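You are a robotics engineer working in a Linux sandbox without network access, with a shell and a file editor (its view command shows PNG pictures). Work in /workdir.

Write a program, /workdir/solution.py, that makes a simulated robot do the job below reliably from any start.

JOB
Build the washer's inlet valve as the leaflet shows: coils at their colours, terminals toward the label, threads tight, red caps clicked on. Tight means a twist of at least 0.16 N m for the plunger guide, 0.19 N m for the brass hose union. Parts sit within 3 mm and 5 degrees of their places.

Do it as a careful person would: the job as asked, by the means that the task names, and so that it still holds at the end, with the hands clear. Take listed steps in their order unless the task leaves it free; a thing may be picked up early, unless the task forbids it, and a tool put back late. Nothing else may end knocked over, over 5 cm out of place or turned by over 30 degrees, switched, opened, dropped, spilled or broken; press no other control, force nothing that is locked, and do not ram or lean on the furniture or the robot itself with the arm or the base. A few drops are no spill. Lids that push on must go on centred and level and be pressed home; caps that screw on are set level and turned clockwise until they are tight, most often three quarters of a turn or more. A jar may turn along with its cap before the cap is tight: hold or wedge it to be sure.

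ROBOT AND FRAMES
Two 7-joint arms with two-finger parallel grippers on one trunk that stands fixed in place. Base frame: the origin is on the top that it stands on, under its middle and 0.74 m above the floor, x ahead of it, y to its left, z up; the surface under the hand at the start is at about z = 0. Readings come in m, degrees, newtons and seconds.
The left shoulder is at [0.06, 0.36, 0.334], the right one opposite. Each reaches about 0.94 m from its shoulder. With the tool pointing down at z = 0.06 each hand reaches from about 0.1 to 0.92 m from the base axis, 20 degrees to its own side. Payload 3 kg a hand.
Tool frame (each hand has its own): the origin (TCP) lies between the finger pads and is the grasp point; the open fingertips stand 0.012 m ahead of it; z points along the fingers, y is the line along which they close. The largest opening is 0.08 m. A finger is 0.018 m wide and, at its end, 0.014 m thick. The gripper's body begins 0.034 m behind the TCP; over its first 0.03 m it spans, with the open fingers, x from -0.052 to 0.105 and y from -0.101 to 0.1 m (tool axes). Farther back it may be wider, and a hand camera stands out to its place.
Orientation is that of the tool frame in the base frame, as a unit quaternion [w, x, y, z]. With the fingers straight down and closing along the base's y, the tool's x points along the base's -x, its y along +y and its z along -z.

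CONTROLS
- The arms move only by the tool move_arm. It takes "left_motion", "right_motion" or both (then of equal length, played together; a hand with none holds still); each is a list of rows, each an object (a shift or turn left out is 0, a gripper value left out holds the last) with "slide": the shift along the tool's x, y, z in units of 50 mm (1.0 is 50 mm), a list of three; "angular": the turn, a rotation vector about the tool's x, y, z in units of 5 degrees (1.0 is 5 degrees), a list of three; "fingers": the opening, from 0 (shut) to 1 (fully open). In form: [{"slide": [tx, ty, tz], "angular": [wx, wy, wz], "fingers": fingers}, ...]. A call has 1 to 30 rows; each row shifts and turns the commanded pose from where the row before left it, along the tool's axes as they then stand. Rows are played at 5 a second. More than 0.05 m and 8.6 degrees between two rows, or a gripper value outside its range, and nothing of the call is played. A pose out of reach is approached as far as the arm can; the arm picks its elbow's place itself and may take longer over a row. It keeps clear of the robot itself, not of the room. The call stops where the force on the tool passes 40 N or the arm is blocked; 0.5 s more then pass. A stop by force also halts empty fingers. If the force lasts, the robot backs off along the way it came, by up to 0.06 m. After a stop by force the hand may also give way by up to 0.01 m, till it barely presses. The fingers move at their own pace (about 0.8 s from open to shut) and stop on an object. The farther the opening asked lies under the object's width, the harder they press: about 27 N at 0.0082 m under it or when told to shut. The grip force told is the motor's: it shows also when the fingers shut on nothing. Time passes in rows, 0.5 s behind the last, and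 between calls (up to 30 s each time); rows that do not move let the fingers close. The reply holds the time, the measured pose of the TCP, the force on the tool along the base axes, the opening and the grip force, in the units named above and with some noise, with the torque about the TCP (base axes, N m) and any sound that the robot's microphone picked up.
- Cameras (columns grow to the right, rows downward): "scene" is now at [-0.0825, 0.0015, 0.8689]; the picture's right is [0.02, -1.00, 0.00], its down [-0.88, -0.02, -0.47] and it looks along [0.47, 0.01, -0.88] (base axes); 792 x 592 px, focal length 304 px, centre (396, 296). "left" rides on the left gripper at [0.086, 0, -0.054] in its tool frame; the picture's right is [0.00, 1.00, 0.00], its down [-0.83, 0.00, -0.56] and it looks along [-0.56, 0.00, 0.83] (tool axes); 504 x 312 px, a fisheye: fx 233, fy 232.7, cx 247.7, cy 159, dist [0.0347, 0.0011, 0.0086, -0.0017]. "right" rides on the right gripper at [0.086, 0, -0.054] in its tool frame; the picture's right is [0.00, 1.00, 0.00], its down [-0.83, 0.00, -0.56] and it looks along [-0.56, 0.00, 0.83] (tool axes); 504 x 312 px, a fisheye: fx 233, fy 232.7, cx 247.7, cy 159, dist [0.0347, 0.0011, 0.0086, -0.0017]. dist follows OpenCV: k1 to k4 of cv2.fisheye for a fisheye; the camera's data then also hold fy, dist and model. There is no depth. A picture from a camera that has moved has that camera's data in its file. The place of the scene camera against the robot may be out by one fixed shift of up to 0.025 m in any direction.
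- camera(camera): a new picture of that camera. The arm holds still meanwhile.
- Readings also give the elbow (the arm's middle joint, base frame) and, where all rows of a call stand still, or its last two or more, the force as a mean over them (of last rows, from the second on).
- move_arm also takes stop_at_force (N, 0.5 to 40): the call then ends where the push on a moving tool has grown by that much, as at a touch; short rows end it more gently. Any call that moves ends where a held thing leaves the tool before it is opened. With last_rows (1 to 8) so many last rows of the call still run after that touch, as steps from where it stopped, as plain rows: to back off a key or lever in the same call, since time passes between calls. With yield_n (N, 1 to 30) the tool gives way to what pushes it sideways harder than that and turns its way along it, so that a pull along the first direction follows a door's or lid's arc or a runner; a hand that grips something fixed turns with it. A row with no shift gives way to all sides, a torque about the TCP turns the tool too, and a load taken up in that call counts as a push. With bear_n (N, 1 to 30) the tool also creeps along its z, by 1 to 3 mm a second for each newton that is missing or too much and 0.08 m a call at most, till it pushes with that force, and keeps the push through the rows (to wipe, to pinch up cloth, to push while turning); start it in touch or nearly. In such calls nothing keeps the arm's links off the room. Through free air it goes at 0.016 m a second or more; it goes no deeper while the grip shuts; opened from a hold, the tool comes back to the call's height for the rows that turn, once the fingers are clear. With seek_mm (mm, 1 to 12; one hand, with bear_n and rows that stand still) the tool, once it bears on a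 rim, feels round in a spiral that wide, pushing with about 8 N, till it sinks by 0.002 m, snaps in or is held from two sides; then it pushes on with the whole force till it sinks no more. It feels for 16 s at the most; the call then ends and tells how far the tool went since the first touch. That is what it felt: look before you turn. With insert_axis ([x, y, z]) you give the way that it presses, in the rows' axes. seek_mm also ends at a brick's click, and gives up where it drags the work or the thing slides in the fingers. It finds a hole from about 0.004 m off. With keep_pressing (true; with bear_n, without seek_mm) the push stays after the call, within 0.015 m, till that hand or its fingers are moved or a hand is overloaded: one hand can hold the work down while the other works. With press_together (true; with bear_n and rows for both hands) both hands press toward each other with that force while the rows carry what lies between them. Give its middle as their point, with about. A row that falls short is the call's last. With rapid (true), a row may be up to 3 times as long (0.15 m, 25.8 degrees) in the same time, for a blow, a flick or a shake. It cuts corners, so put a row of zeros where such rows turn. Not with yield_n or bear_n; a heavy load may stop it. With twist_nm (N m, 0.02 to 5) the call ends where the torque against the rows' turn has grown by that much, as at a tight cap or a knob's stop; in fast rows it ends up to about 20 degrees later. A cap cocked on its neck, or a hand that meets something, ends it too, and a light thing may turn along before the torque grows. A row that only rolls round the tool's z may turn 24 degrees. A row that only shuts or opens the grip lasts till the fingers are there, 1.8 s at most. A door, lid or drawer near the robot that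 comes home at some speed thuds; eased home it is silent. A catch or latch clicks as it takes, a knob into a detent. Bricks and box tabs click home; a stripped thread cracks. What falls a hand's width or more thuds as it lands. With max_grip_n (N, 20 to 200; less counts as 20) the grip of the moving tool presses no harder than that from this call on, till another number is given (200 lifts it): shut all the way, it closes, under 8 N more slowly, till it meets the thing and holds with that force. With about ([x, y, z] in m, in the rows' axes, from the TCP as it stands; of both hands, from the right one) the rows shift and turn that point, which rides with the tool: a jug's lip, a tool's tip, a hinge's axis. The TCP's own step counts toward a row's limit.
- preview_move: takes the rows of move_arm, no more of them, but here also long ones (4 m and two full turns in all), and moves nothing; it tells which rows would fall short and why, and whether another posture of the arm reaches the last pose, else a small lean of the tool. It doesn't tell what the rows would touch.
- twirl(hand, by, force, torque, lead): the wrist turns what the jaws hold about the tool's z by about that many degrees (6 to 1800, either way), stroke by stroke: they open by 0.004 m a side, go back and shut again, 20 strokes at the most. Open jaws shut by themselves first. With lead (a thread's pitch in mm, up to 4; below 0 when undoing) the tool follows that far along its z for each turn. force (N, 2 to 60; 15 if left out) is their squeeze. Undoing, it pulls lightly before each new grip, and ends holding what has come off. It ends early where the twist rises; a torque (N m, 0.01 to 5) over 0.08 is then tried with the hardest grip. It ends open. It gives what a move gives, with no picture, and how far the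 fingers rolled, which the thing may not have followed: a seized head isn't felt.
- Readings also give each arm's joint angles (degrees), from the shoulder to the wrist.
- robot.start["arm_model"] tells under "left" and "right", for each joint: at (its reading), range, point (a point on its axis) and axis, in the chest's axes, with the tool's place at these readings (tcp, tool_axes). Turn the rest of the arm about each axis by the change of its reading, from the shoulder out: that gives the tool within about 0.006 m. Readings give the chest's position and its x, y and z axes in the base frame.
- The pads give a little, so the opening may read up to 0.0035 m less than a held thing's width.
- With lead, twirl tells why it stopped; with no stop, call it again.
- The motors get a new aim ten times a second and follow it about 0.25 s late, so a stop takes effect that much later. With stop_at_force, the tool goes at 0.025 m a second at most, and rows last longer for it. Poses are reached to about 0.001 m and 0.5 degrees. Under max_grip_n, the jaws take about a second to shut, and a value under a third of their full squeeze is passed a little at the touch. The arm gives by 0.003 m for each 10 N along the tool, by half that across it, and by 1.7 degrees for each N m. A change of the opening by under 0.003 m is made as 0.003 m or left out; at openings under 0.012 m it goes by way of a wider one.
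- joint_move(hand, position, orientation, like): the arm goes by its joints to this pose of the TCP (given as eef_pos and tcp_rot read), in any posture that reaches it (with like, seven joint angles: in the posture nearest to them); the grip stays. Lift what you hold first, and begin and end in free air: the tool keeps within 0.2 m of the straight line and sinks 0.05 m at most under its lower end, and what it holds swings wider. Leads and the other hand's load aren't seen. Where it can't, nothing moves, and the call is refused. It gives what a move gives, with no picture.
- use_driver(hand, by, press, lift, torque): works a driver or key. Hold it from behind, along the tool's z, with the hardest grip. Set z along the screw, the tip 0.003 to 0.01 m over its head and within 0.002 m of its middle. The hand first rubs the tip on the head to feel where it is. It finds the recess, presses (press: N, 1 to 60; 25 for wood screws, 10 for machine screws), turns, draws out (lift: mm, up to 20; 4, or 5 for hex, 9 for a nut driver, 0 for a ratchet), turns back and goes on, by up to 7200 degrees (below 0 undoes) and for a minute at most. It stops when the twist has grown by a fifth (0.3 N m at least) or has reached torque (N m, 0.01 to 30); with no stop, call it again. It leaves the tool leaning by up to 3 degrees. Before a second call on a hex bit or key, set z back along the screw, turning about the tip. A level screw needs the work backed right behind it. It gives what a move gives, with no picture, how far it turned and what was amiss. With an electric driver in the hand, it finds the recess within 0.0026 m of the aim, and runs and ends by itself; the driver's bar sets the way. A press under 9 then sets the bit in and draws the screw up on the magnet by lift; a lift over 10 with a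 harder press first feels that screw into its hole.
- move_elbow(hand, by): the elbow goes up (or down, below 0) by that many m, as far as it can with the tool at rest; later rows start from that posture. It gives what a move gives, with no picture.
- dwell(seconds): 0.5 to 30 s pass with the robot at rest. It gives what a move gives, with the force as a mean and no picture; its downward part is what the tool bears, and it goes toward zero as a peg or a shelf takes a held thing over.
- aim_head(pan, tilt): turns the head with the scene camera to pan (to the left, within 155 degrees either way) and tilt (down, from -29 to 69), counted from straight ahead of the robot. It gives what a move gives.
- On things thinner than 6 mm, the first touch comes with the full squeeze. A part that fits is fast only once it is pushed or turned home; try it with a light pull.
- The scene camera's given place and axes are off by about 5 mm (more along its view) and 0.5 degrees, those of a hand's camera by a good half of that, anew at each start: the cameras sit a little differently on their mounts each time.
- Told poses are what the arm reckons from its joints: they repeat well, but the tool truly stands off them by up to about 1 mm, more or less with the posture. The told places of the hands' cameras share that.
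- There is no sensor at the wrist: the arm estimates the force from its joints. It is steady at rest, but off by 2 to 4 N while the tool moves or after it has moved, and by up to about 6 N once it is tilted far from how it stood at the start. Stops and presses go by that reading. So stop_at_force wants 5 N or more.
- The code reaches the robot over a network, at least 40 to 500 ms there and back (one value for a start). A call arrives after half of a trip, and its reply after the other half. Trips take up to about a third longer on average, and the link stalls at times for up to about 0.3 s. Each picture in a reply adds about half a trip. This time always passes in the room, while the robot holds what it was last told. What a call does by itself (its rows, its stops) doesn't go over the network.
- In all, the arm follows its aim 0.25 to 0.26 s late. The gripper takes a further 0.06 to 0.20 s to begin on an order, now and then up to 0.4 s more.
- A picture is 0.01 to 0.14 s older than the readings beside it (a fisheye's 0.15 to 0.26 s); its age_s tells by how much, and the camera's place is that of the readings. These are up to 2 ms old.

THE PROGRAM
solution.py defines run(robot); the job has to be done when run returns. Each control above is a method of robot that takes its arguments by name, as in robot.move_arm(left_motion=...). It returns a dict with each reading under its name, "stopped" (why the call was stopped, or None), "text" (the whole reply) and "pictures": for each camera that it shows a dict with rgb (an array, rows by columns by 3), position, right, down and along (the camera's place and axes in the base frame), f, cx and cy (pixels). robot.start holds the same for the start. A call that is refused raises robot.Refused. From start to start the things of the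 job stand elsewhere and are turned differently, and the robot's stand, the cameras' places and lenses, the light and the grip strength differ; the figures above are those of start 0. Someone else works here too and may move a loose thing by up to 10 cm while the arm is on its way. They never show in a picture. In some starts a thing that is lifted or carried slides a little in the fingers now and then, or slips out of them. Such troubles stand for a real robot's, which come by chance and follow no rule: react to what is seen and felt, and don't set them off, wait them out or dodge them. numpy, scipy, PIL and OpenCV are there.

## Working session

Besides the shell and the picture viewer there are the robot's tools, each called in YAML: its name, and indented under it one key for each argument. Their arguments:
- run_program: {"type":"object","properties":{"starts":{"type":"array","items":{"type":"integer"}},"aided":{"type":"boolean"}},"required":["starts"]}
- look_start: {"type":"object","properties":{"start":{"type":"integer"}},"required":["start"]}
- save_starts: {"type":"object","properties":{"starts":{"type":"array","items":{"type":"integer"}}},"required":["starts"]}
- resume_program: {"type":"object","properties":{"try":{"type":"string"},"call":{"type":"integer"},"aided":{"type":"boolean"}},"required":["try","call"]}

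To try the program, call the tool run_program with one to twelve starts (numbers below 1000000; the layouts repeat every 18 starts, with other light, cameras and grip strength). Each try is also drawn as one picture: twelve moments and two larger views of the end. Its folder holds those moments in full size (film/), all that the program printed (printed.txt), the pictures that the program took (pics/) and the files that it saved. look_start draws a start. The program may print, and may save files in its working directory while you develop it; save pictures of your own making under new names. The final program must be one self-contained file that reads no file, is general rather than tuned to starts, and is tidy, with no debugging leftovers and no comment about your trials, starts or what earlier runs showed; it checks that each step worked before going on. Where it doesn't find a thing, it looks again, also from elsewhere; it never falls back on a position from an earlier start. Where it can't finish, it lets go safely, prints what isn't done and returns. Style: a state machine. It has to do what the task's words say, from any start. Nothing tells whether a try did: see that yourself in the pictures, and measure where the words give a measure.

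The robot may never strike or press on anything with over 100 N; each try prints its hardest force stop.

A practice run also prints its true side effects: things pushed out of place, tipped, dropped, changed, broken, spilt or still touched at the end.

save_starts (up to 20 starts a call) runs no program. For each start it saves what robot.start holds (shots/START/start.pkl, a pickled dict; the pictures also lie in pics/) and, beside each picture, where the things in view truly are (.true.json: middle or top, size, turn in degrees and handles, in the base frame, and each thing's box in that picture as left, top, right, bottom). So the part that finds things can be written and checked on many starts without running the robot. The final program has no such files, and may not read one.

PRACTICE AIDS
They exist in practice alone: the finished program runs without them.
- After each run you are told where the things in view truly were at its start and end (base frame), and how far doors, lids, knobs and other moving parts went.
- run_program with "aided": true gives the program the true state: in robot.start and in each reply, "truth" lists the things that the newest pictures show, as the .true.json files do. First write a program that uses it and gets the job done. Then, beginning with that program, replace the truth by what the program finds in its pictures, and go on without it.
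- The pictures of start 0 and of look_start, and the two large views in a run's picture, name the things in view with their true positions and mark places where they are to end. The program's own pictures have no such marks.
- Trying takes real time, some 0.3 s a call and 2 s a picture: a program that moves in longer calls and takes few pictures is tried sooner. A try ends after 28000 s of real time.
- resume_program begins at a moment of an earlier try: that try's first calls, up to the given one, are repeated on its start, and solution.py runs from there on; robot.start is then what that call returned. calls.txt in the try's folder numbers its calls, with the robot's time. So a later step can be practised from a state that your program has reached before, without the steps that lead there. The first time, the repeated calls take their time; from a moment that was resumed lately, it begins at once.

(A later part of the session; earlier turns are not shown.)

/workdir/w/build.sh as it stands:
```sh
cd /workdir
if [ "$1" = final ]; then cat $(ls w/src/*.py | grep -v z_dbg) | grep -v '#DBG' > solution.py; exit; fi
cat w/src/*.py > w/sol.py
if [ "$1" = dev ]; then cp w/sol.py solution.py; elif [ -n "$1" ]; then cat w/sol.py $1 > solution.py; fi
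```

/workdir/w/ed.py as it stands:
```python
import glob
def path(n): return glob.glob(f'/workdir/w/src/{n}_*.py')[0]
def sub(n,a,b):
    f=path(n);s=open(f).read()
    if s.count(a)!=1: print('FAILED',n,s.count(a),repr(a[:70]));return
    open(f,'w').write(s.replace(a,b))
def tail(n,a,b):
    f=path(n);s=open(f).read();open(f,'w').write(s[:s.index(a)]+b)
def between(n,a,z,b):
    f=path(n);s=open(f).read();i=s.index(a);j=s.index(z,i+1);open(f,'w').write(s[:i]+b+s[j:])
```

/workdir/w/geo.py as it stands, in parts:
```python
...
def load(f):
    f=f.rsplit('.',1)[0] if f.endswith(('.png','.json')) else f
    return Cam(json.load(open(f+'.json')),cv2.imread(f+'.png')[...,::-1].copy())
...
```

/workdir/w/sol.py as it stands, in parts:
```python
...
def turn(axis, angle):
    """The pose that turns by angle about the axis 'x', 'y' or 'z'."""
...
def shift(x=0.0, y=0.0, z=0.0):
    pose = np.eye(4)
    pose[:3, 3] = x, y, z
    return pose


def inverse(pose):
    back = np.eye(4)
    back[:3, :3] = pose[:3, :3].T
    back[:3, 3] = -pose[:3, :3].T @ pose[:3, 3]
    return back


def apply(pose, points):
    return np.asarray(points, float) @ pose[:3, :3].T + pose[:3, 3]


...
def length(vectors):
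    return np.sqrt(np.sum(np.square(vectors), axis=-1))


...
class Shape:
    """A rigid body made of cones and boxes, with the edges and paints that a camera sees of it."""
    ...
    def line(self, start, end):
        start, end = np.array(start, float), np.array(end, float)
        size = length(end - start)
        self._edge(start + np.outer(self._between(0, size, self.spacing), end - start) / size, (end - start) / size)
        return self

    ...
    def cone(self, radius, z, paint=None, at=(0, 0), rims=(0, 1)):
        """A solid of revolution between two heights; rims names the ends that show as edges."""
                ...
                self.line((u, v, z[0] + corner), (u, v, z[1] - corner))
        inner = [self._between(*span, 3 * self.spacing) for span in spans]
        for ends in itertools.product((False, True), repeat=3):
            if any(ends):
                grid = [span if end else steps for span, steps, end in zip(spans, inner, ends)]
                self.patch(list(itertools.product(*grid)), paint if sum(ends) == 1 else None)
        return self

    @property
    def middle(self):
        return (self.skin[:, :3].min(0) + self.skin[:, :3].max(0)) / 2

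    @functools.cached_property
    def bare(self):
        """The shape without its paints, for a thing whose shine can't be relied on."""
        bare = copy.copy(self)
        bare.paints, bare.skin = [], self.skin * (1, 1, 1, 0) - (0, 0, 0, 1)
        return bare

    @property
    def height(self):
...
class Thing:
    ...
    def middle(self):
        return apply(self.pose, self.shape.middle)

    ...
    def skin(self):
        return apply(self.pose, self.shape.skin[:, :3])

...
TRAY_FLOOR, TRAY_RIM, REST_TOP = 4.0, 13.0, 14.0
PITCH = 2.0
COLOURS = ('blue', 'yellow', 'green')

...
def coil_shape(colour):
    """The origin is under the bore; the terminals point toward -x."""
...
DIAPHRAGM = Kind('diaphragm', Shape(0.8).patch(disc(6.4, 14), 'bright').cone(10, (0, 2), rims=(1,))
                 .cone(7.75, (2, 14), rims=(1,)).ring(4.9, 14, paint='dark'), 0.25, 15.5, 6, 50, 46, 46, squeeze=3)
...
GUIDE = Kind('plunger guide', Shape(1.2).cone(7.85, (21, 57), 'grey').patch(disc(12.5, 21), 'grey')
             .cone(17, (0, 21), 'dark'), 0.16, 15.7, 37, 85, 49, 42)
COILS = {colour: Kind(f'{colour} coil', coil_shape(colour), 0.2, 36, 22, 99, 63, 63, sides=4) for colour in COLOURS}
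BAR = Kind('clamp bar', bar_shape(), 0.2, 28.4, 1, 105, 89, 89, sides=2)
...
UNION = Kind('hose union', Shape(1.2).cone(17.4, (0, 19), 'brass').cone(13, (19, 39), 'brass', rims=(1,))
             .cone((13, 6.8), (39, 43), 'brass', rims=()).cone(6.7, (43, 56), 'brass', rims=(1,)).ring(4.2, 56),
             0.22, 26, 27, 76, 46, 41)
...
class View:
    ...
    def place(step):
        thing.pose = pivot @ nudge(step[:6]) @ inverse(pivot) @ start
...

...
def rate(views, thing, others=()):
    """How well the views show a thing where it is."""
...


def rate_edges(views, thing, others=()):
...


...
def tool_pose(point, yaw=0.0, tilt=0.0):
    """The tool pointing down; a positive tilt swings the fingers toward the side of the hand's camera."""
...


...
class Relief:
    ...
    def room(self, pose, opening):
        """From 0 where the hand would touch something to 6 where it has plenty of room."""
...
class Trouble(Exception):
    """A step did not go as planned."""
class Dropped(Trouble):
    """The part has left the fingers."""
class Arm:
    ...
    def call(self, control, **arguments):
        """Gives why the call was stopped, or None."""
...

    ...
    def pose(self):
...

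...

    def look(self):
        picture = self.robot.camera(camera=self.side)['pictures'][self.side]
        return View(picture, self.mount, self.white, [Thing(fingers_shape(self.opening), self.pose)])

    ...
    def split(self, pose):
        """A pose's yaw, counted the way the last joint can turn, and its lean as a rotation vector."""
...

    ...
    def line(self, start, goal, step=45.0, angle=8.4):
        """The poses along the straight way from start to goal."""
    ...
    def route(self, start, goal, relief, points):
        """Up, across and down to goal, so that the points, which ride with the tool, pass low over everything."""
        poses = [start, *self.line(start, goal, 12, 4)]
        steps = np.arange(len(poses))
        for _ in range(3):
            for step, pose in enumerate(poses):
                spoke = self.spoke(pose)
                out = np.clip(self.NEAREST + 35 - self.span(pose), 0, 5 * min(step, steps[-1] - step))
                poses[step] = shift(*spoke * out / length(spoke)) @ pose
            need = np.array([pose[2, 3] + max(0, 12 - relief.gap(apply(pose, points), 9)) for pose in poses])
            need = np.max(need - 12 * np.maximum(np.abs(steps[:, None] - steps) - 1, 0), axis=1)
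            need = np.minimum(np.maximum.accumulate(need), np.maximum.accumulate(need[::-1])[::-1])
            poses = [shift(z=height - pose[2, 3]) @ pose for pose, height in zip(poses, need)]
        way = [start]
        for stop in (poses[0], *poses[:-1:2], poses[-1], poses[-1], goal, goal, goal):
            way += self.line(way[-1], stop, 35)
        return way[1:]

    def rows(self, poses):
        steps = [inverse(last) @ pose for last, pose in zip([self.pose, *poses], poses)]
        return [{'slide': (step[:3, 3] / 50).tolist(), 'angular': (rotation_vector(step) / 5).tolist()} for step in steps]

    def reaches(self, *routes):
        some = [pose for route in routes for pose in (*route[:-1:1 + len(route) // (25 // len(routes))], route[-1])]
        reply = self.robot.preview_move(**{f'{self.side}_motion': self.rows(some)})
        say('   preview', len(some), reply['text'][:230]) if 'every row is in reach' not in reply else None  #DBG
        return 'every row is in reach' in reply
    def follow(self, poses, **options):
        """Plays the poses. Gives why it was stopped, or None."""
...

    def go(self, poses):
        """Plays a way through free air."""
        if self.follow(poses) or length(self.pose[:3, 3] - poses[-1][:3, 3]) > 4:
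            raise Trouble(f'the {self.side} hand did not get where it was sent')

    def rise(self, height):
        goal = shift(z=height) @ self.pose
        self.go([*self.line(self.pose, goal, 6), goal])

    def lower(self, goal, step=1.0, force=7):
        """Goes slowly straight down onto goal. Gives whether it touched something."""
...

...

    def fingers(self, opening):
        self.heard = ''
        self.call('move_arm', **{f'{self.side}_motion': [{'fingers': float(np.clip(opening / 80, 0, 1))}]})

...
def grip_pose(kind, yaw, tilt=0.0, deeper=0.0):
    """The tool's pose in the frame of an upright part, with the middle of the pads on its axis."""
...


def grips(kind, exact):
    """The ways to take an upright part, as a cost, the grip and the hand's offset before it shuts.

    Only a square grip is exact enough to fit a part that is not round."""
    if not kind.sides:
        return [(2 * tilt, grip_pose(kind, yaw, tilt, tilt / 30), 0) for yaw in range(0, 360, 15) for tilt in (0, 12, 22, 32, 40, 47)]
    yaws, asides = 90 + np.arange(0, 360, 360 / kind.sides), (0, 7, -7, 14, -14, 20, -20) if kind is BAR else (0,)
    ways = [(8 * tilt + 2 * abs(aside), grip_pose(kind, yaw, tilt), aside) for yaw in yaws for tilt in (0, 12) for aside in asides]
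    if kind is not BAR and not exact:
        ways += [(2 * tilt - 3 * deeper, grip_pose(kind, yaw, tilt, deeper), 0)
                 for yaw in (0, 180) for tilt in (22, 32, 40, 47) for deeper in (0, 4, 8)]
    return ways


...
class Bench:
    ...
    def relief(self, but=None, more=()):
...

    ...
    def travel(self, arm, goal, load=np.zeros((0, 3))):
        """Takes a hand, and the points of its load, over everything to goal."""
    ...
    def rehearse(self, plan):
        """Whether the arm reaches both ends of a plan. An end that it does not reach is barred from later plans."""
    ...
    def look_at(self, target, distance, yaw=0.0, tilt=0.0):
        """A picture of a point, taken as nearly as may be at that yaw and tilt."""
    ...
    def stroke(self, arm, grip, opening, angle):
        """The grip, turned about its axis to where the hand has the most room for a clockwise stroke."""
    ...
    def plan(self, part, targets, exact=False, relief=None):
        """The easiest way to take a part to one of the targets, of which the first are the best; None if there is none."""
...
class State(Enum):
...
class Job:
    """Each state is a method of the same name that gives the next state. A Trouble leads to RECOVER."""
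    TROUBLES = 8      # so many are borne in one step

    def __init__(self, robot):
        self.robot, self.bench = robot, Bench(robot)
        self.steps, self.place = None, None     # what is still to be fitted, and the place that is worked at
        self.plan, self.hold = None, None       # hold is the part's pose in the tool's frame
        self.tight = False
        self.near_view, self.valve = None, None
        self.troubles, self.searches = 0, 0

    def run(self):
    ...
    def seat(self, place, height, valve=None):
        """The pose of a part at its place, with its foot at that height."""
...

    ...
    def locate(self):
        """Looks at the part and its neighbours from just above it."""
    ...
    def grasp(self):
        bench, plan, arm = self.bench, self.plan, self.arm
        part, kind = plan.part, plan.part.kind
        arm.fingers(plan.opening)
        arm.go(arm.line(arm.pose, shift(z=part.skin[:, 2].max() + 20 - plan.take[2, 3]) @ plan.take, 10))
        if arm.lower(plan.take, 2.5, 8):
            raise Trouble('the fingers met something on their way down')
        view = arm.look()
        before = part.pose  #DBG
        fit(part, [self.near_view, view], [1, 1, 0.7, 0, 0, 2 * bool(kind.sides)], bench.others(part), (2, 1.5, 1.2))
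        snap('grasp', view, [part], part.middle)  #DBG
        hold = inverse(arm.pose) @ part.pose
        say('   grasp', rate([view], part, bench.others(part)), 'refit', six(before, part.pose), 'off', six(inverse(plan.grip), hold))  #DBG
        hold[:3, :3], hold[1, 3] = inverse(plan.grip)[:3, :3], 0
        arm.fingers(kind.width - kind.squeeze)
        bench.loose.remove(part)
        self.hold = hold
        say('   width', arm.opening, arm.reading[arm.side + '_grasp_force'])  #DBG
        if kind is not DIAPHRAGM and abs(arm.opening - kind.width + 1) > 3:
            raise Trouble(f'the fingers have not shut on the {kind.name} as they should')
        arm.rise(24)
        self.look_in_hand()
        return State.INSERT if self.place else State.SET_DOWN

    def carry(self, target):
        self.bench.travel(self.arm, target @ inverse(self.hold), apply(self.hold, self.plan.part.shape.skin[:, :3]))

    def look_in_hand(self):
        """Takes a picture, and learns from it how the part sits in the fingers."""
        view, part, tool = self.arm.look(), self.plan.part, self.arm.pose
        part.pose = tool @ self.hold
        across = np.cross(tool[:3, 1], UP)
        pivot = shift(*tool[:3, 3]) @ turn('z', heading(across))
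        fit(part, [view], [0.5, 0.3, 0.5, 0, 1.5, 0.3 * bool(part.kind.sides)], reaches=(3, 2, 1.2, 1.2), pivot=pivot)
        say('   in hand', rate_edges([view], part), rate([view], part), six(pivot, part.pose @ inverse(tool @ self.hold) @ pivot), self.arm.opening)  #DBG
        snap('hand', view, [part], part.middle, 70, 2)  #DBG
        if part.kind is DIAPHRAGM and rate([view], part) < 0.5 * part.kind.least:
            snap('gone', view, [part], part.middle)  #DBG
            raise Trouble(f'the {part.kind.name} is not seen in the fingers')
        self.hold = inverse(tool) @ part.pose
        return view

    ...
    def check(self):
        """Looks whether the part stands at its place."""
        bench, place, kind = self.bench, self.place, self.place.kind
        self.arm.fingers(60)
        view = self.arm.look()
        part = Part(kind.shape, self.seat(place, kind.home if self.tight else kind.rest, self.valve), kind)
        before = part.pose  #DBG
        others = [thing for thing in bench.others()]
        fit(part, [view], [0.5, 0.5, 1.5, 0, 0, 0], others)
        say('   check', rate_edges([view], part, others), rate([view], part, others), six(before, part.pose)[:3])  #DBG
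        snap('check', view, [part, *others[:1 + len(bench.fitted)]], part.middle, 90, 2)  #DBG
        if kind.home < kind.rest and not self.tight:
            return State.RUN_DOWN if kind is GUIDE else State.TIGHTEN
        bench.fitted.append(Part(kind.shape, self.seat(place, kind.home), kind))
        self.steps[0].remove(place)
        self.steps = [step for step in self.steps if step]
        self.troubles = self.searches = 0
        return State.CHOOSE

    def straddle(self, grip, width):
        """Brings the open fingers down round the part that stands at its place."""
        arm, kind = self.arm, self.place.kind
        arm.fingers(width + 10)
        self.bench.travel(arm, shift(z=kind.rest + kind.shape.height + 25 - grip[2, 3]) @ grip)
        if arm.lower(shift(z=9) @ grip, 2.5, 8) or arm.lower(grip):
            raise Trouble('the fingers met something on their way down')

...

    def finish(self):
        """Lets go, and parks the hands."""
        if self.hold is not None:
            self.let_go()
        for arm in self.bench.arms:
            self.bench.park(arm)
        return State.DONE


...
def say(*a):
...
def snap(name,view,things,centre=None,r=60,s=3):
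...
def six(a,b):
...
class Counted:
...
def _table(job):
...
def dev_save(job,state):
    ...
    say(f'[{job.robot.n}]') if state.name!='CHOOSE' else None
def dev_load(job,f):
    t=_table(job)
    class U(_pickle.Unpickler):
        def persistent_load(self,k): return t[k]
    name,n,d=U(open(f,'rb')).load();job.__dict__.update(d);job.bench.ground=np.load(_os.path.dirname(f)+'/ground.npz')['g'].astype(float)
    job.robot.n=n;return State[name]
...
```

```bash
cd /workdir/w; python3 - <<'E'
from ed import *
between('f','    def fingers(self, opening):','    @property\n    def crooked','''    def fingers(self, opening, force=200):
        self.heard = ''
        self.call('move_arm', **{f'{self.side}_motion': [{'fingers': float(np.clip(opening / 80, 0, 1))}]}, max_grip_n=force)

    def screw(self, angle, step, **options):
        """Turns clockwise along the thread. Gives why it was stopped, or None."""
        return self.follow([self.pose @ shift(z=PITCH * roll / 360) @ turn('z', roll) for roll in range(step, angle + 1, step)], **options)

''')
sub('f','''    def look(self):''','''    @property
    def grip_force(self):
        return self.reading[f'{self.side}_grasp_force']

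    def look(self):''')
sub('f','''            raise Trouble(f'the {self.side} hand did not get where it was sent')
''','''            say('   go', self.reading['stopped'], six(poses[-1], self.pose), self.reading[f'{self.side}_joint angles'])  #DBG
            raise Trouble(f'the {self.side} hand did not get where it was sent')
''')
sub('h','''    ways = [(8 * tilt + 2 * abs(aside), grip_pose(kind, yaw, tilt), aside) for yaw in yaws for tilt in (0, 12) for aside in asides]
''','''    ways = [(8 * tilt + 2 * abs(aside), grip_pose(kind, yaw, tilt, 0 if yaw % 180 else 4), aside)
            for yaw in yaws for tilt in (0, 12) for aside in asides]
''')
sub('h',"for deeper in (0, 4, 8)]","for deeper in (1, 5, 9)]")
sub('c',"coil_shape(colour), 0.2, 36, 22, 99","coil_shape(colour), 0.2, 36, 23, 99")
between('i','        arm.fingers(kind.width - kind.squeeze)','    def carry(','''        for _ in range(3):
            arm.fingers(kind.width - kind.squeeze)
            say('   width', arm.opening, arm.grip_force)  #DBG
            if arm.opening < kind.width + 2:
                break
            arm.fingers(plan.opening)      # a finger has caught the wider part below
            arm.rise(1.2)
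            hold[:3, 3] -= 1.2 * arm.pose[2, :3]
        if not self.holding():
            arm.fingers(plan.opening)
            raise Trouble(f'the fingers have not shut on the {kind.name} as they should')
        bench.loose.remove(part)
        self.hold = hold
        arm.rise(24)
        self.look_in_hand()
        return State.INSERT if self.place else State.SET_DOWN

    def holding(self):
        kind = self.plan.part.kind
        return self.arm.grip_force > 0.6 and (kind is DIAPHRAGM or abs(self.arm.opening - kind.width + 1) < 3)

''')
between('i',"        say('   in hand'","        self.hold = inverse(tool) @ part.pose",'''        say('   in hand', rate_edges([view], part), rate([view], part), six(pivot, part.pose @ inverse(tool @ self.hold) @ pivot), self.arm.opening, self.arm.grip_force)  #DBG
        snap('hand', view, [part], part.middle, 70, 2)  #DBG
        if not self.holding():
            raise Dropped(f'the {part.kind.name} is not in the fingers')
''')
between('i','    def straddle(self','    def finish(self):','''    def straddle(self, grip, width, angle):
        """Brings the open fingers down round the part at its place, turned so that a stroke has room. Gives that pose."""
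        arm, kind = self.arm, self.place.kind
        grip = self.bench.stroke(arm, grip, width + 8, angle)
        say('   stroke', arm.split(grip)[0], self.bench.relief().room(grip, width + 8))  #DBG
        arm.fingers(width + 10)
        self.bench.travel(arm, shift(z=kind.rest + kind.shape.height + 25 - grip[2, 3]) @ grip)
        if arm.lower(shift(z=9) @ grip, 2.5, 8) or arm.lower(grip):
            raise Trouble('the fingers met something on their way down')
        return grip

    def run_down(self):
        """Spins the part down its thread by its slim top, which leaves room for long strokes."""
        arm, kind = self.arm, self.place.kind
        angle, depth = 180 if kind is GUIDE else 80, kind.rest - kind.home
        grip = self.straddle(self.seat(self.place, kind.rest, self.valve) @ grip_pose(kind, 0), kind.width, angle)
        for sunk in np.arange(0, depth + 1, PITCH * angle / 360):
            arm.go(arm.line(arm.pose, shift(z=-min(sunk, depth)) @ grip))
            arm.fingers(0, self.SLIPPING)
            stopped = arm.screw(angle, 8)
            say('   run', sunk, stopped, arm.pose[2, 3] - grip[2, 3], arm.reading[arm.side + '_wrist_force'], arm.opening, arm.heard) if stopped or arm.heard or sunk == 0 or sunk > depth else None  #DBG
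            arm.fingers(kind.width + 8)
        return State.TIGHTEN

    def tighten(self):
        """Turns the part by its nut till the twist rises twice running, and each time on till the fingers slip."""
        arm, kind = self.arm, self.place.kind
        arm.rise(kind.shape.height - kind.tips + 20)
        grip = self.straddle(self.seat(self.place, kind.home, self.valve) @ tool_pose((0, 0, kind.shape.height - 31)), NUT, 30)
        rises = 0
        for _ in range(20):
            arm.fingers(0, self.SLIPPING)
            rises = rises + 1 if 'torque' in (arm.screw(20, 2, twist_nm=0.2) or '') else 0
            say('   turn', rises, six(grip, arm.pose), arm.opening, arm.grip_force, (arm.reading['stopped'] or '')[:60], arm.heard)  #DBG
            arm.screw(10, 2)
            arm.fingers(NUT + 8)
            if rises == 2:
                break
            arm.go(arm.line(arm.pose, grip))
        else:
            raise Trouble(f'the {kind.name} does not come tight')
        arm.rise(68)
        self.tight = True
        return State.CHECK

    def recover(self):
        if self.steps is None:
            return State.SURVEY if self.bench.views else State.FIND_VALVE
        if self.hold is not None:
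            return State.FINISH
        self.arm.rise(30)
        return State.CHOOSE

''')
sub('i',"return State.RUN_DOWN if kind is GUIDE else State.TIGHTEN","return State.RUN_DOWN")
sub('i','''    TROUBLES = 8      # so many are borne in one step
''','''    TROUBLES = 8      # so many are borne in one step
    SLIPPING = 22     # N: with this grip the fingers slip on a nut at about twice the twist that counts as tight
''')
sub('c','PITCH = 2.0\n','PITCH, NUT = 2.0, 34.5\n')
sub('i','''            raise Trouble('the fingers met something on their way down')
        view = arm.look()''','''            say('   met', six(plan.take, arm.pose), arm.reading[arm.side + '_wrist_force'], arm.reading['stopped'])  #DBG
            raise Trouble('the fingers met something on their way down')
        view = arm.look()''')
E
cat > r_exp.py <<'E'
def run(robot):
    robot=Counted(robot);job=Job(robot);dev_load(job,'/workdir/runs/034_start10/st_565.pkl')
    for a in job.bench.arms: a.call('dwell',seconds=0.5)
    def tr(n):
        for o in robot.camera(camera=job.arm.side)['truth']:
            if 'union' in o['name']: print(n,o['yaw'],o['foot_top_z'],o['tilt'],job.arm.reading['time'])
    tr('start');job.run_down();tr('down');job.tighten();tr('tight');job.check();job.finish()
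    print(open('log.txt').read())
E
cd ..; bash w/build.sh w/r_exp.py
```

```text
(no output)
```

resume_program:
  try: "034_start10"
  call: 565
  aided: true

```text
start 10: the program crashed; ended at 1461 s after 17 calls; force stops 0; side effects: none; picture: runs/038_start10/film.png
truly, at the start (base frame, m): rubber diaphragm middle [0.28, 0.349, 0.011], turned 91.0 degrees; steel plunger middle [0.301, 0.284, 0.021], turned 91.0 degrees; blue coil middle [0.276, -0.196, 0.017], turned -94.0 degrees; rubber diaphragm middle [0.326, 0.35, 0.011], turned 91.0 degrees; steel plunger middle [0.351, 0.284, 0.021], turned 91.0 degrees; yellow coil middle [0.35, -0.21, 0.017], turned -108.0 degrees; rubber diaphragm middle [0.372, 0.351, 0.011], turned 91.0 degrees; steel plunger middle [0.401, 0.285, 0.021], turned 91.0 degrees; green coil middle [0.201, -0.179, 0.017], turned -98.0 degrees; clamp bar middle [0.471, 0.073, 0.017], turned -99.0 degrees; flow limiter middle [0.425, 0.351, 0.017], turned 91.0 degrees; mesh strainer middle [0.471, 0.286, 0.015], turned 91.0 degrees; plunger guide middle [0.212, -0.115, 0.033], turned 78.0 degrees; plunger guide middle [0.276, -0.128, 0.033], turned 78.0 degrees; plunger guide middle [0.341, -0.142, 0.033], turned 78.0 degrees; push cap middle [0.407, -0.156, 0.012], turned 78.0 degrees
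truly, at the end (base frame, m): blue coil middle [0.359, 0.158, 0.076], turned -90.0 degrees; yellow coil middle [0.359, 0.1, 0.076], turned -91.0 degrees; green coil middle [0.359, 0.041, 0.076], turned -88.0 degrees; clamp bar middle [0.365, 0.101, 0.092], turned -90.0 degrees; plunger guide middle [0.365, 0.042, 0.071], turned 78.0 degrees; plunger guide middle [0.365, 0.1, 0.071], turned 78.0 degrees; plunger guide middle [0.365, 0.158, 0.071], turned 78.0 degrees; push cap middle [0.365, 0.202, 0.102], turned 79.0 degrees; push cap middle [0.365, -0.002, 0.102], turned 78.0 degrees; brass hose union middle [0.303, 0.1, 0.073], turned -61.0 degrees; bar rest middle [0.471, 0.073, 0.007], turned -99.0 degrees; grey seal tray middle [0.375, 0.321, 0.007], turned -89.0 degrees; grey coil tray middle [0.297, -0.169, 0.006], turned -102.0 degrees; inlet valve leaflet middle [0.632, 0.083, 0.133], turned -90.0 degrees; new impeller middle [0.313, 0.52, 0.012], turned -70.0 degrees; yellow tea towel middle [0.604, -0.75, 0.028], its own corners [[0.588, -0.779, 0.001], [0.546, -0.833, 0.008], [0.63, -0.811, 0.001], [0.623, -0.581, 0.001]], 21% lying open
Traceback (most recent call last):
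  File "solution.py", line 1628, in run
    tr('start');job.run_down();tr('down');job.tighten();tr('tight');job.check();job.finish()
                ~~~~~~~~~~~~^^
  File "solution.py", line 1518, in run_down
    arm.go(arm.line(arm.pose, shift(z=-min(sunk, depth)) @ grip))
    ~~~~~~^^^^^^^^^^^^^^^^^^^^^^^^^^^^^^^^^^^^^^^^^^^^^^^^^^^^^^^
  File "solution.py", line 839, in go
    raise Trouble(f'the {self.side} hand did not get where it was sent')
<run_path>.Trouble: the left hand did not get where it was sent
```

```bash
cd /workdir; cat runs/038_start10/log.txt runs/038_start10/printed.txt | cut -c1-300 | head; tail -12 runs/038_start10/calls.txt
```

```text
   stroke -129.89 6
   run 0.00 None -0.14 [7.0, -10.3, -2.5] 25.00 
   go None [ 2.1 -3.4  1.   0.6 -0.1 -0.2] [4.7, 3.5, 39.4, 164.0, -8.8, 14.0, -77.1]
Traceback (most recent call last):
  File "solution.py", line 1628, in run
    tr('start');job.run_down();tr('down');job.tighten();tr('tight');job.check();job.finish()
571 1435.8 s move_arm
572 1439.6 s move_arm
573 1442.3 s move_arm
574 1443.3 s move_arm
575 1444.7 s move_arm
576 1447.6 s move_arm
577 1449.2 s move_arm
578 1452.0 s move_arm
579 1453.2 s move_arm
580 1455.9 s move_arm
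581 1458.5 s move_arm
582 1461.2 s move_arm
```

```bash
cd /workdir; cat > w/r_exp.py <<'E'
def run(robot):
    robot=Counted(robot);job=Job(robot);dev_load(job,'/workdir/runs/034_start10/st_565.pkl')
    for a in job.bench.arms: a.call('dwell',seconds=0.5)
    arm,kind=job.arm,UNION
    def tr():
        for o in robot.camera(camera=job.arm.side)['truth']:
            if 'union' in o['name']: return (o['yaw'],o['foot_top_z'][0])
    def st(n,t=0):
        r=arm.reading
        print(n,(r['stopped'] or '')[:36],r.get('fingers rolled'),six(grip,arm.pose)[[0,1,2,5]],r['left_wrist_force'],np.round(r['left_joint angles']),r['time'],r.get('stops so far'),tr() if t else '')
    grip = job.straddle(job.seat(job.place, kind.rest, job.valve) @ grip_pose(kind, 0), kind.width, 80);st('down',1)
    for step in (8,4):
        arm.fingers(0,22);arm.screw(80,step);st('screw');arm.fingers(34);st('open');arm.follow(arm.line(arm.pose,grip,angle=step));st('back');arm.follow([grip]);st('again',1)
    for i in range(13):
        arm.call('twirl',hand='left',by=80,force=15,torque=0.15,lead=2.0);st('twirl',i%3==0)
    arm.fingers(36)
    job.tighten();st('tight',1);job.check();job.finish()
    print(open('log.txt').read())
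E
bash w/build.sh w/r_exp.py
```

```text
(no output)
```

resume_program:
  try: "034_start10"
  call: 565
  aided: true

```text
start 10: the program ran to its end; ended at 1748 s after 62 calls; force stops 0; side effects: none; picture: runs/039_start10/film.png
truly, at the start (base frame, m): rubber diaphragm middle [0.28, 0.349, 0.011], turned 91.0 degrees; steel plunger middle [0.301, 0.284, 0.021], turned 91.0 degrees; blue coil middle [0.276, -0.196, 0.017], turned -94.0 degrees; rubber diaphragm middle [0.326, 0.35, 0.011], turned 91.0 degrees; steel plunger middle [0.351, 0.284, 0.021], turned 91.0 degrees; yellow coil middle [0.35, -0.21, 0.017], turned -108.0 degrees; rubber diaphragm middle [0.372, 0.351, 0.011], turned 91.0 degrees; steel plunger middle [0.401, 0.285, 0.021], turned 91.0 degrees; green coil middle [0.201, -0.179, 0.017], turned -98.0 degrees; clamp bar middle [0.471, 0.073, 0.017], turned -99.0 degrees; flow limiter middle [0.425, 0.351, 0.017], turned 91.0 degrees; mesh strainer middle [0.471, 0.286, 0.015], turned 91.0 degrees; plunger guide middle [0.212, -0.115, 0.033], turned 78.0 degrees; plunger guide middle [0.276, -0.128, 0.033], turned 78.0 degrees; plunger guide middle [0.341, -0.142, 0.033], turned 78.0 degrees; push cap middle [0.407, -0.156, 0.012], turned 78.0 degrees
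truly, at the end (base frame, m): blue coil middle [0.359, 0.158, 0.076], turned -90.0 degrees; yellow coil middle [0.362, 0.106, 0.076], turned -145.0 degrees; green coil middle [0.359, 0.041, 0.076], turned -88.0 degrees; clamp bar middle [0.365, 0.101, 0.092], turned -90.0 degrees; plunger guide middle [0.365, 0.042, 0.071], turned 78.0 degrees; plunger guide middle [0.365, 0.1, 0.071], turned 78.0 degrees; plunger guide middle [0.365, 0.158, 0.071], turned 78.0 degrees; push cap middle [0.365, 0.202, 0.102], turned 79.0 degrees; push cap middle [0.365, -0.002, 0.102], turned 78.0 degrees; brass hose union middle [0.303, 0.1, 0.069], turned 96.0 degrees; thumb nut middle [0.323, 0.608, 0.088], turned -90.0 degrees; pump housing middle [0.311, 0.66, 0.091], turned -90.0 degrees; drain pump leaflet middle [0.612, 0.66, 0.133], turned -90.0 degrees; yellow tea towel middle [0.604, -0.75, 0.028], its own corners [[0.588, -0.779, 0.001], [0.546, -0.833, 0.008], [0.63, -0.811, 0.001], [0.623, -0.581, 0.001]], 21% lying open; grey seal tray middle [0.375, 0.321, 0.007], turned -89.0 degrees
 -7.    5.   50.  163.  -16.   14. -151.] 1459.1 None 
open  None [-1.1  1.5  0.2 79.7] [0.1, 0.4, -2.0] [  -7.    5.   50.  163.  -16.   14. -152.] 1461.1 None 
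back  None [ 1.2 -2.1  0.5  0.4] [1.4, -0.1, -2.5] [  3.   3.  41. 164. -10.  14. -76.] 1465.9 None 
again  None [ 0.5 -0.1  0.7 -0. ] [1.0, -0.3, -1.4] [  3.   4.  41. 164. -10.  14. -76.] 1466.8 None (-68.0, 0.045)
twirl  80.0 [-0.6  2.3  0.6 79.9] [0.5, 0.0, -1.2] [  -8.    5.   50.  163.  -15.   14. -152.] 1474.7 None (-148.0, 0.045)
twirl the arm has no room for the strokes 63.0 [ -2.6   0.9   0.3 178.3] [2.4, 2.5, -1.4] [ -50.   49.   80.  156.  -78.   50. -210.] 1503.9 None 
twirl  80.0 [ -1.1   0.6   1.2 138.2] [1.7, -0.4, 0.7] [ -49.   47.   80.  156.  -77.   48. -170.] 1523.9 None 
twirl  80.0 [ -1.4   0.6   1.5 158.1] [1.2, -0.7, -2.6] [ -48.   43.   79.  156.  -75.   44. -191.] 1538.0 None (-8.0, 0.044)
twirl  80.0 [ -0.7  -0.1   2.2 117.9] [1.8, 1.1, -0.6] [ -46.   36.   78.  157.  -71.   38. -152.] 1559.0 None 
twirl  80.0 [ -1.2   0.5   2.6 138.4] [0.3, 1.6, -2.5] [ -46.   38.   78.  157.  -72.   40. -172.] 1573.0 None 
twirl  80.0 [ -1.6   0.9   3.3 158.4] [1.0, 1.3, -0.5] [ -46.   38.   78.  157.  -73.   40. -192.] 1587.2 None (115.0, 0.042)
twirl  80.0 [ -1.2   0.5   4.  118.4] [0.3, 0.2, -2.1] [ -44.   32.   76.  157.  -68.   34. -154.] 1608.5 None 
twirl  80.0 [ -1.4   0.9   4.4 138.3] [1.5, 1.0, -1.0] [ -44.   34.   76.  157.  -70.   37. -173.] 1622.6 None 
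twirl  80.0 [ -0.8   0.4   4.5 158.3] [0.2, -0.8, -2.2] [ -45.   36.   77.  157.  -71.   38. -192.] 1637.2 None (-124.0, 0.041)
twirl  80.0 [ -1.5   1.6   4.9 118.3] [2.1, 0.1, -3.5] [ -42.   30.   75.  157.  -66.   32. -155.] 1658.0 None 
twirl the twist at the wrist rose to the t 43.0 [ -1.1   0.5   5.4 110.2] [1.2, 0.2, -2.3] [ -41.   28.   74.  158.  -66.   31. -147.] 1678.7 None 
twirl the twist at the wrist rose to the t 2.0 [ -1.1   0.6   5.4 112.8] [0.5, -0.1, -2.6] [ -42.   28.   74.  158.  -66.   31. -150.] 1691.0 None (106.0, 0.041)
tight  None [  -0.3    1.   -50.2 -119.3] [0.4, 1.5, -0.9] [-85.  13. 126. 163. -24.  26.  53.] 1733.3 None (96.0, 0.041)
   stroke -129.89 6
   stroke 10.11 5
   turn 1 [-0.7 -1.2  0.5 -0.   0.3  2.1] 33.90 24.50 stopped in row 3 (left hand): the torque grew by the amount  
   turn 2 [ 0.3 -1.3 -0.6  0.2 -0.1 11. ] 33.30 24.10 stopped in row 7 (left hand): the torque grew by the amount  
   check 0.54 0.43 [ 0.2 -0.2 -0.1]
   straightened [-46.4, -30.6, 2.3, 149.3, 1.4, 61.1, -5.4]
```

```bash
cd /workdir/w; python3 - <<'E'
from ed import *
sub('f','''    def rise(self, height):
        goal = shift(z=height) @ self.pose
        self.go([*self.line(self.pose, goal, 6), goal])
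''','''    def step(self, goal, step=6):
        """Goes a short way straight to goal, and settles there."""
        self.go([*self.line(self.pose, goal, step, 7), goal, goal])

    def rise(self, height):
        self.step(shift(z=height) @ self.pose)
''')
sub('i',"arm.go(arm.line(arm.pose, shift(z=-min(sunk, depth)) @ grip))","arm.step(shift(z=-min(sunk, depth)) @ grip)")
sub('i',"stopped = arm.screw(angle, 8)","stopped = arm.screw(angle, 5)")
sub('i',"            arm.go(arm.line(arm.pose, grip))\n","            arm.step(grip)\n")
sub('z','def dev_load(','''def dev_dump(job,f,obj):
    ids={id(v):k for k,v in _table(job).items()}
    class P(_pickle.Pickler):
        def persistent_id(self,o): return ids.get(id(o))
    P(open(f,'wb')).dump(obj)
def dev_read(job,f):
    t=_table(job)
    class U(_pickle.Unpickler):
        def persistent_load(self,k): return t[k]
    return U(open(f,'rb')).load()
def dev_load(''')
E
cat > r_drop.py <<'E'
def run(robot):
    real=robot;robot=Counted(robot);job=Job(robot);bench=job.bench
    s=State.FIND_VALVE
    while s is not State.CHOOSE: s=getattr(job,s.name.lower())()
    dev_save(job,s)
    rng=np.random.default_rng(int(abs(bench.valve.pose[1,3])*1000))
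    places=[p for st in job.steps for p in st];n=0;junk=[]
    for part in sorted(bench.loose,key=lambda p:(p.kind is BAR,-p.pose[0,3])):
        kind=part.kind
        try:
            place=[p for p in places if p.kind is kind];place=place[rng.integers(len(place))]
            twins = kind.twins if kind is BAR else [np.eye(4)] if kind.sides else [turn('z', yaw) for yaw in range(0, 360, 15)]
            plan=bench.plan(part,[job.seat(place,kind.rest)@t for t in twins],True)
            if not plan or not bench.rehearse(plan): say('skip',kind.name);continue
            job.plan,job.place=plan,place;job.locate();job.grasp();arm=job.arm
            route=bench.route(arm,arm.pose,shift(z=kind.entry+12-kind.rest)@plan.target@inverse(job.hold),apply(job.hold,kind.shape.skin[:,:3]))
            k=int(rng.integers(len(route)-2));rows=arm.rows(route)[:k+3][:30];k=min(k,27);rows[k]['fingers']=(kind.width+8)/80
            real.move_arm(**{arm.side+'_motion':rows});arm.call('dwell',seconds=2);job.hold=None
            at=route[k][:3,3];arm.rise(40)
            old=bench.ground;bench.ground=np.maximum(old,60)
            views=[];truth=[]
            for yaw in (0,110,-110):
                views+=bench.look_at(at*(1,1,0)+(0,0,10),220,yaw)
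                truth+=real.camera(camera=bench.arm.side)['truth']
            bench.ground=old
            truth=list({(o['name'],tuple(o['centre'])):o for o in truth if 'centre' in o}.values())
            for v in views: v._maps={}
            n+=1;dev_dump(job,f'drop_{n:02d}.pkl',dict(views=views,truth=truth,kind=kind,at=at,valve=bench.valve,loose=list(bench.loose),trays=bench.trays,stands=list(bench.stands)))
            word={'plunger':'steel plunger','red cap':'push cap'}.get(kind.name,kind.name)
            new=[o for o in truth if word in o['name'] and all(length(np.array(o['centre'][:2])*1000-p.middle[:2])>8 for p in bench.loose+junk)]
            say('DROP',n,kind.name,at,[(np.array(o['centre'])*1000,o['yaw'],o['tilt']) for o in new])
            for o in new:
                c=np.array(o['centre'])*1000;r=max(o['size'])*500
                junk.append(Thing(Shape().cone(min(r,30),(0,o['foot_top_z'][1]*1000)),shift(c[0],c[1],0)));bench.stands.append(junk[-1])
        except Trouble as e:
            say('!!',kind.name,e);job.hold=None
            if part in bench.loose: bench.loose.remove(part)
            job.arm.fingers(60)
            with contextlib.suppress(Trouble): job.arm.rise(40)
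E
cd ..; bash w/build.sh w/r_drop.py
```

```text
(no output)
```

run_program:
  starts: [2,5,12,16]
  aided: true

```text
start 2: the program ran to its end; ended at 986 s after 526 calls; force stops 0; side effects: none; picture: runs/040_start2/film.png
truly, at the start (base frame, m): rubber diaphragm middle [0.163, 0.24, 0.011], turned 88.0 degrees; steel plunger middle [0.181, 0.174, 0.021], turned 88.0 degrees; blue coil middle [0.358, -0.317, 0.017], turned -69.0 degrees; rubber diaphragm middle [0.209, 0.239, 0.011], turned 88.0 degrees; steel plunger middle [0.231, 0.172, 0.021], turned 88.0 degrees; yellow coil middle [0.432, -0.298, 0.017], turned -83.0 degrees; rubber diaphragm middle [0.255, 0.237, 0.011], turned 88.0 degrees; steel plunger middle [0.281, 0.171, 0.021], turned 88.0 degrees; green coil middle [0.284, -0.333, 0.017], turned -73.0 degrees; clamp bar middle [0.462, 0.004, 0.017], turned -92.0 degrees; flow limiter middle [0.308, 0.236, 0.017], turned 88.0 degrees; mesh strainer middle [0.351, 0.168, 0.015], turned 88.0 degrees; plunger guide middle [0.266, -0.27, 0.033], turned 103.0 degrees; plunger guide middle [0.33, -0.255, 0.033], turned 103.0 degrees; plunger guide middle [0.394, -0.241, 0.033], turned 103.0 degrees; push cap middle [0.461, -0.225, 0.012], turned 103.0 degrees
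truly, at the end (base frame, m): rubber diaphragm middle [0.163, 0.24, 0.011], turned 88.0 degrees; steel plunger middle [0.203, 0.155, 0.021], turned 86.0 degrees; blue coil middle [0.368, -0.231, 0.021], turned -92.0 degrees; rubber diaphragm middle [0.258, 0.145, 0.011], turned 77.0 degrees; steel plunger middle [0.231, 0.172, 0.021], turned 89.0 degrees; yellow coil middle [0.43, -0.297, 0.017], turned -83.0 degrees; rubber diaphragm middle [0.365, 0.01, 0.055], turned 100.0 degrees; steel plunger middle [0.293, -0.123, 0.017], turned 87.0 degrees; green coil middle [0.274, -0.25, 0.021], turned -81.0 degrees; clamp bar middle [0.462, 0.004, 0.017], turned -92.0 degrees; flow limiter middle [0.301, -0.054, 0.059], turned 23.0 degrees; mesh strainer middle [0.251, -0.015, 0.009], turned 104.0 degrees; plunger guide middle [0.264, -0.289, 0.033], turned 103.0 degrees; plunger guide middle [0.199, -0.145, 0.029], turned 12.0 degrees; plunger guide middle [0.408, -0.246, 0.019], turned -31.0 degrees; push cap middle [0.46, -0.225, 0.012], turned 103.0 degrees

start 5: the program ran to its end; ended at 864 s after 509 calls; force stops 0; side effects: none; picture: runs/040_start5/film.png
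truly, at the start (base frame, m): rubber diaphragm middle [0.199, 0.24, 0.011], turned 96.0 degrees; steel plunger middle [0.225, 0.176, 0.021], turned 96.0 degrees; blue coil middle [0.3, -0.275, 0.017], turned -77.0 degrees; rubber diaphragm middle [0.245, 0.244, 0.011], turned 96.0 degrees; steel plunger middle [0.275, 0.181, 0.021], turned 96.0 degrees; yellow coil middle [0.376, -0.267, 0.017], turned -91.0 degrees; rubber diaphragm middle [0.291, 0.249, 0.011], turned 96.0 degrees; steel plunger middle [0.325, 0.186, 0.021], turned 96.0 degrees; green coil middle [0.225, -0.281, 0.017], turned -81.0 degrees; clamp bar middle [0.471, 0.002, 0.017], turned -98.0 degrees; flow limiter middle [0.344, 0.254, 0.017], turned 96.0 degrees; mesh strainer middle [0.395, 0.192, 0.015], turned 96.0 degrees; plunger guide middle [0.216, -0.216, 0.033], turned 95.0 degrees; plunger guide middle [0.281, -0.21, 0.033], turned 95.0 degrees; plunger guide middle [0.347, -0.205, 0.033], turned 95.0 degrees; push cap middle [0.415, -0.199, 0.012], turned 95.0 degrees
truly, at the end (base frame, m): rubber diaphragm middle [0.326, 0.043, 0.021], turned 73.0 degrees; steel plunger middle [0.308, -0.039, 0.017], turned 86.0 degrees; blue coil middle [0.211, -0.043, 0.025], turned -26.0 degrees; rubber diaphragm middle [0.326, 0.119, 0.019], turned 105.0 degrees; steel plunger middle [0.292, 0.108, 0.017], turned 43.0 degrees; yellow coil middle [0.308, 0.065, 0.03], turned -114.0 degrees; rubber diaphragm middle [0.357, 0.081, 0.043], turned 98.0 degrees; steel plunger middle [0.289, -0.051, 0.017], turned -93.0 degrees; green coil middle [0.225, -0.281, 0.017], turned -81.0 degrees; clamp bar middle [0.471, 0.001, 0.017], turned -98.0 degrees; flow limiter middle [0.343, 0.255, 0.017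], turned 95.0 degrees; mesh strainer middle [0.39, 0.186, 0.015], turned 95.0 degrees; plunger guide middle [0.216, -0.216, 0.033], turned 95.0 degrees; plunger guide middle [0.437, 0.034, 0.029], turned 136.0 degrees; plunger guide middle [0.218, -0.159, 0.015], turned -105.0 degrees; push cap middle [0.366, -0.217, 0.012], turned 103.0 degrees

start 12: the program ran to its end; ended at 910 s after 511 calls; force stops 1, the hardest at 44 N; side effects: none; picture: runs/040_start12/film.png
truly, at the start (base frame, m): rubber diaphragm middle [0.19, 0.255, 0.011], turned 105.0 degrees; steel plunger middle [0.227, 0.197, 0.021], turned 105.0 degrees; blue coil middle [0.346, -0.284, 0.017], turned -80.0 degrees; rubber diaphragm middle [0.235, 0.268, 0.011], turned 105.0 degrees; steel plunger middle [0.275, 0.21, 0.021], turned 105.0 degrees; yellow coil middle [0.422, -0.279, 0.017], turned -94.0 degrees; rubber diaphragm middle [0.279, 0.28, 0.011], turned 105.0 degrees; steel plunger middle [0.324, 0.224, 0.021], turned 105.0 degrees; green coil middle [0.27, -0.286, 0.017], turned -84.0 degrees; clamp bar middle [0.475, -0.019, 0.017], turned -90.0 degrees; flow limiter middle [0.33, 0.294, 0.017], turned 105.0 degrees; mesh strainer middle [0.391, 0.243, 0.015], turned 105.0 degrees; plunger guide middle [0.264, -0.22, 0.033], turned 92.0 degrees; plunger guide middle [0.33, -0.218, 0.033], turned 92.0 degrees; plunger guide middle [0.396, -0.216, 0.033], turned 92.0 degrees; push cap middle [0.464, -0.213, 0.012], turned 92.0 degrees
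truly, at the end (base frame, m): rubber diaphragm middle [0.19, 0.255, 0.011], turned 105.0 degrees; steel plunger middle [0.227, 0.198, 0.021], turned 103.0 degrees; blue coil middle [0.296, -0.124, 0.025], turned -135.0 degrees; rubber diaphragm middle [0.235, 0.268, 0.011], turned 105.0 degrees; steel plunger middle [0.321, 0.052, 0.017], turned 158.0 degrees; yellow coil middle [0.399, -0.145, 0.018], turned 127.0 degrees; rubber diaphragm middle [0.279, 0.279, 0.011], turned 108.0 degrees; steel plunger middle [0.29, 0.027, 0.017], turned 47.0 degrees; green coil middle [0.27, -0.286, 0.017], turned -84.0 degrees; clamp bar middle [0.441, -0.02, 0.009], turned -90.0 degrees; flow limiter middle [0.329, 0.161, 0.009], turned -161.0 degrees; plunger guide middle [0.264, -0.222, 0.033], turned 91.0 degrees; plunger guide middle [0.297, -0.033, 0.027], turned 72.0 degrees; plunger guide middle [0.396, -0.217, 0.033], turned 91.0 degrees; push cap middle [0.464, -0.214, 0.012], turned 92.0 degrees; push cap middle [0.446, -0.233, 0.012], turned 141.0 degrees

start 16: the program ran to its end; ended at 950 s after 472 calls; force stops 0; side effects: none; picture: runs/040_start16/film.png
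truly, at the start (base frame, m): rubber diaphragm middle [0.209, -0.247, 0.011], turned 93.0 degrees; steel plunger middle [0.232, -0.312, 0.021], turned 93.0 degrees; blue coil middle [0.205, -0.762, 0.017], turned -99.0 degrees; rubber diaphragm middle [0.255, -0.245, 0.011], turned 93.0 degrees; steel plunger middle [0.282, -0.309, 0.021], turned 93.0 degrees; yellow coil middle [0.278, -0.783, 0.017], turned -113.0 degrees; rubber diaphragm middle [0.301, -0.242, 0.011], turned 93.0 degrees; steel plunger middle [0.332, -0.307, 0.021], turned 93.0 degrees; green coil middle [0.132, -0.739, 0.017], turned -103.0 degrees; clamp bar middle [0.477, -0.506, 0.017], turned -102.0 degrees; flow limiter middle [0.353, -0.24, 0.017], turned 93.0 degrees; mesh strainer middle [0.402, -0.304, 0.015], turned 93.0 degrees; plunger guide middle [0.149, -0.675, 0.033], turned 73.0 degrees; plunger guide middle [0.212, -0.695, 0.033], turned 73.0 degrees; plunger guide middle [0.275, -0.715, 0.033], turned 73.0 degrees; push cap middle [0.339, -0.735, 0.012], turned 73.0 degrees
truly, at the end (base frame, m): rubber diaphragm middle [0.209, -0.247, 0.011], turned 97.0 degrees; steel plunger middle [0.324, -0.455, 0.017], turned 17.0 degrees; blue coil middle [0.205, -0.763, 0.017], turned -100.0 degrees; rubber diaphragm middle [0.274, -0.278, 0.011], turned 88.0 degrees; steel plunger middle [0.217, -0.46, 0.005], turned -151.0 degrees; yellow coil middle [0.218, -0.634, 0.013], turned -112.0 degrees; rubber diaphragm middle [0.322, -0.266, 0.011], turned 95.0 degrees; steel plunger middle [0.332, -0.307, 0.021], turned 93.0 degrees; green coil middle [0.23, -0.711, 0.029], turned -138.0 degrees; clamp bar middle [0.436, -0.502, 0.003], turned -90.0 degrees; flow limiter middle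 [0.345, -0.333, 0.013], turned -87.0 degrees; mesh strainer middle [0.432, -0.289, 0.013], turned 98.0 degrees; plunger guide middle [0.149, -0.665, 0.033], turned 85.0 degrees; plunger guide middle [0.161, -0.732, 0.019], turned -103.0 degrees; plunger guide middle [0.275, -0.715, 0.033], turned 73.0 degrees; push cap middle [0.349, -0.598, 0.044], turned 73.0 degrees
```

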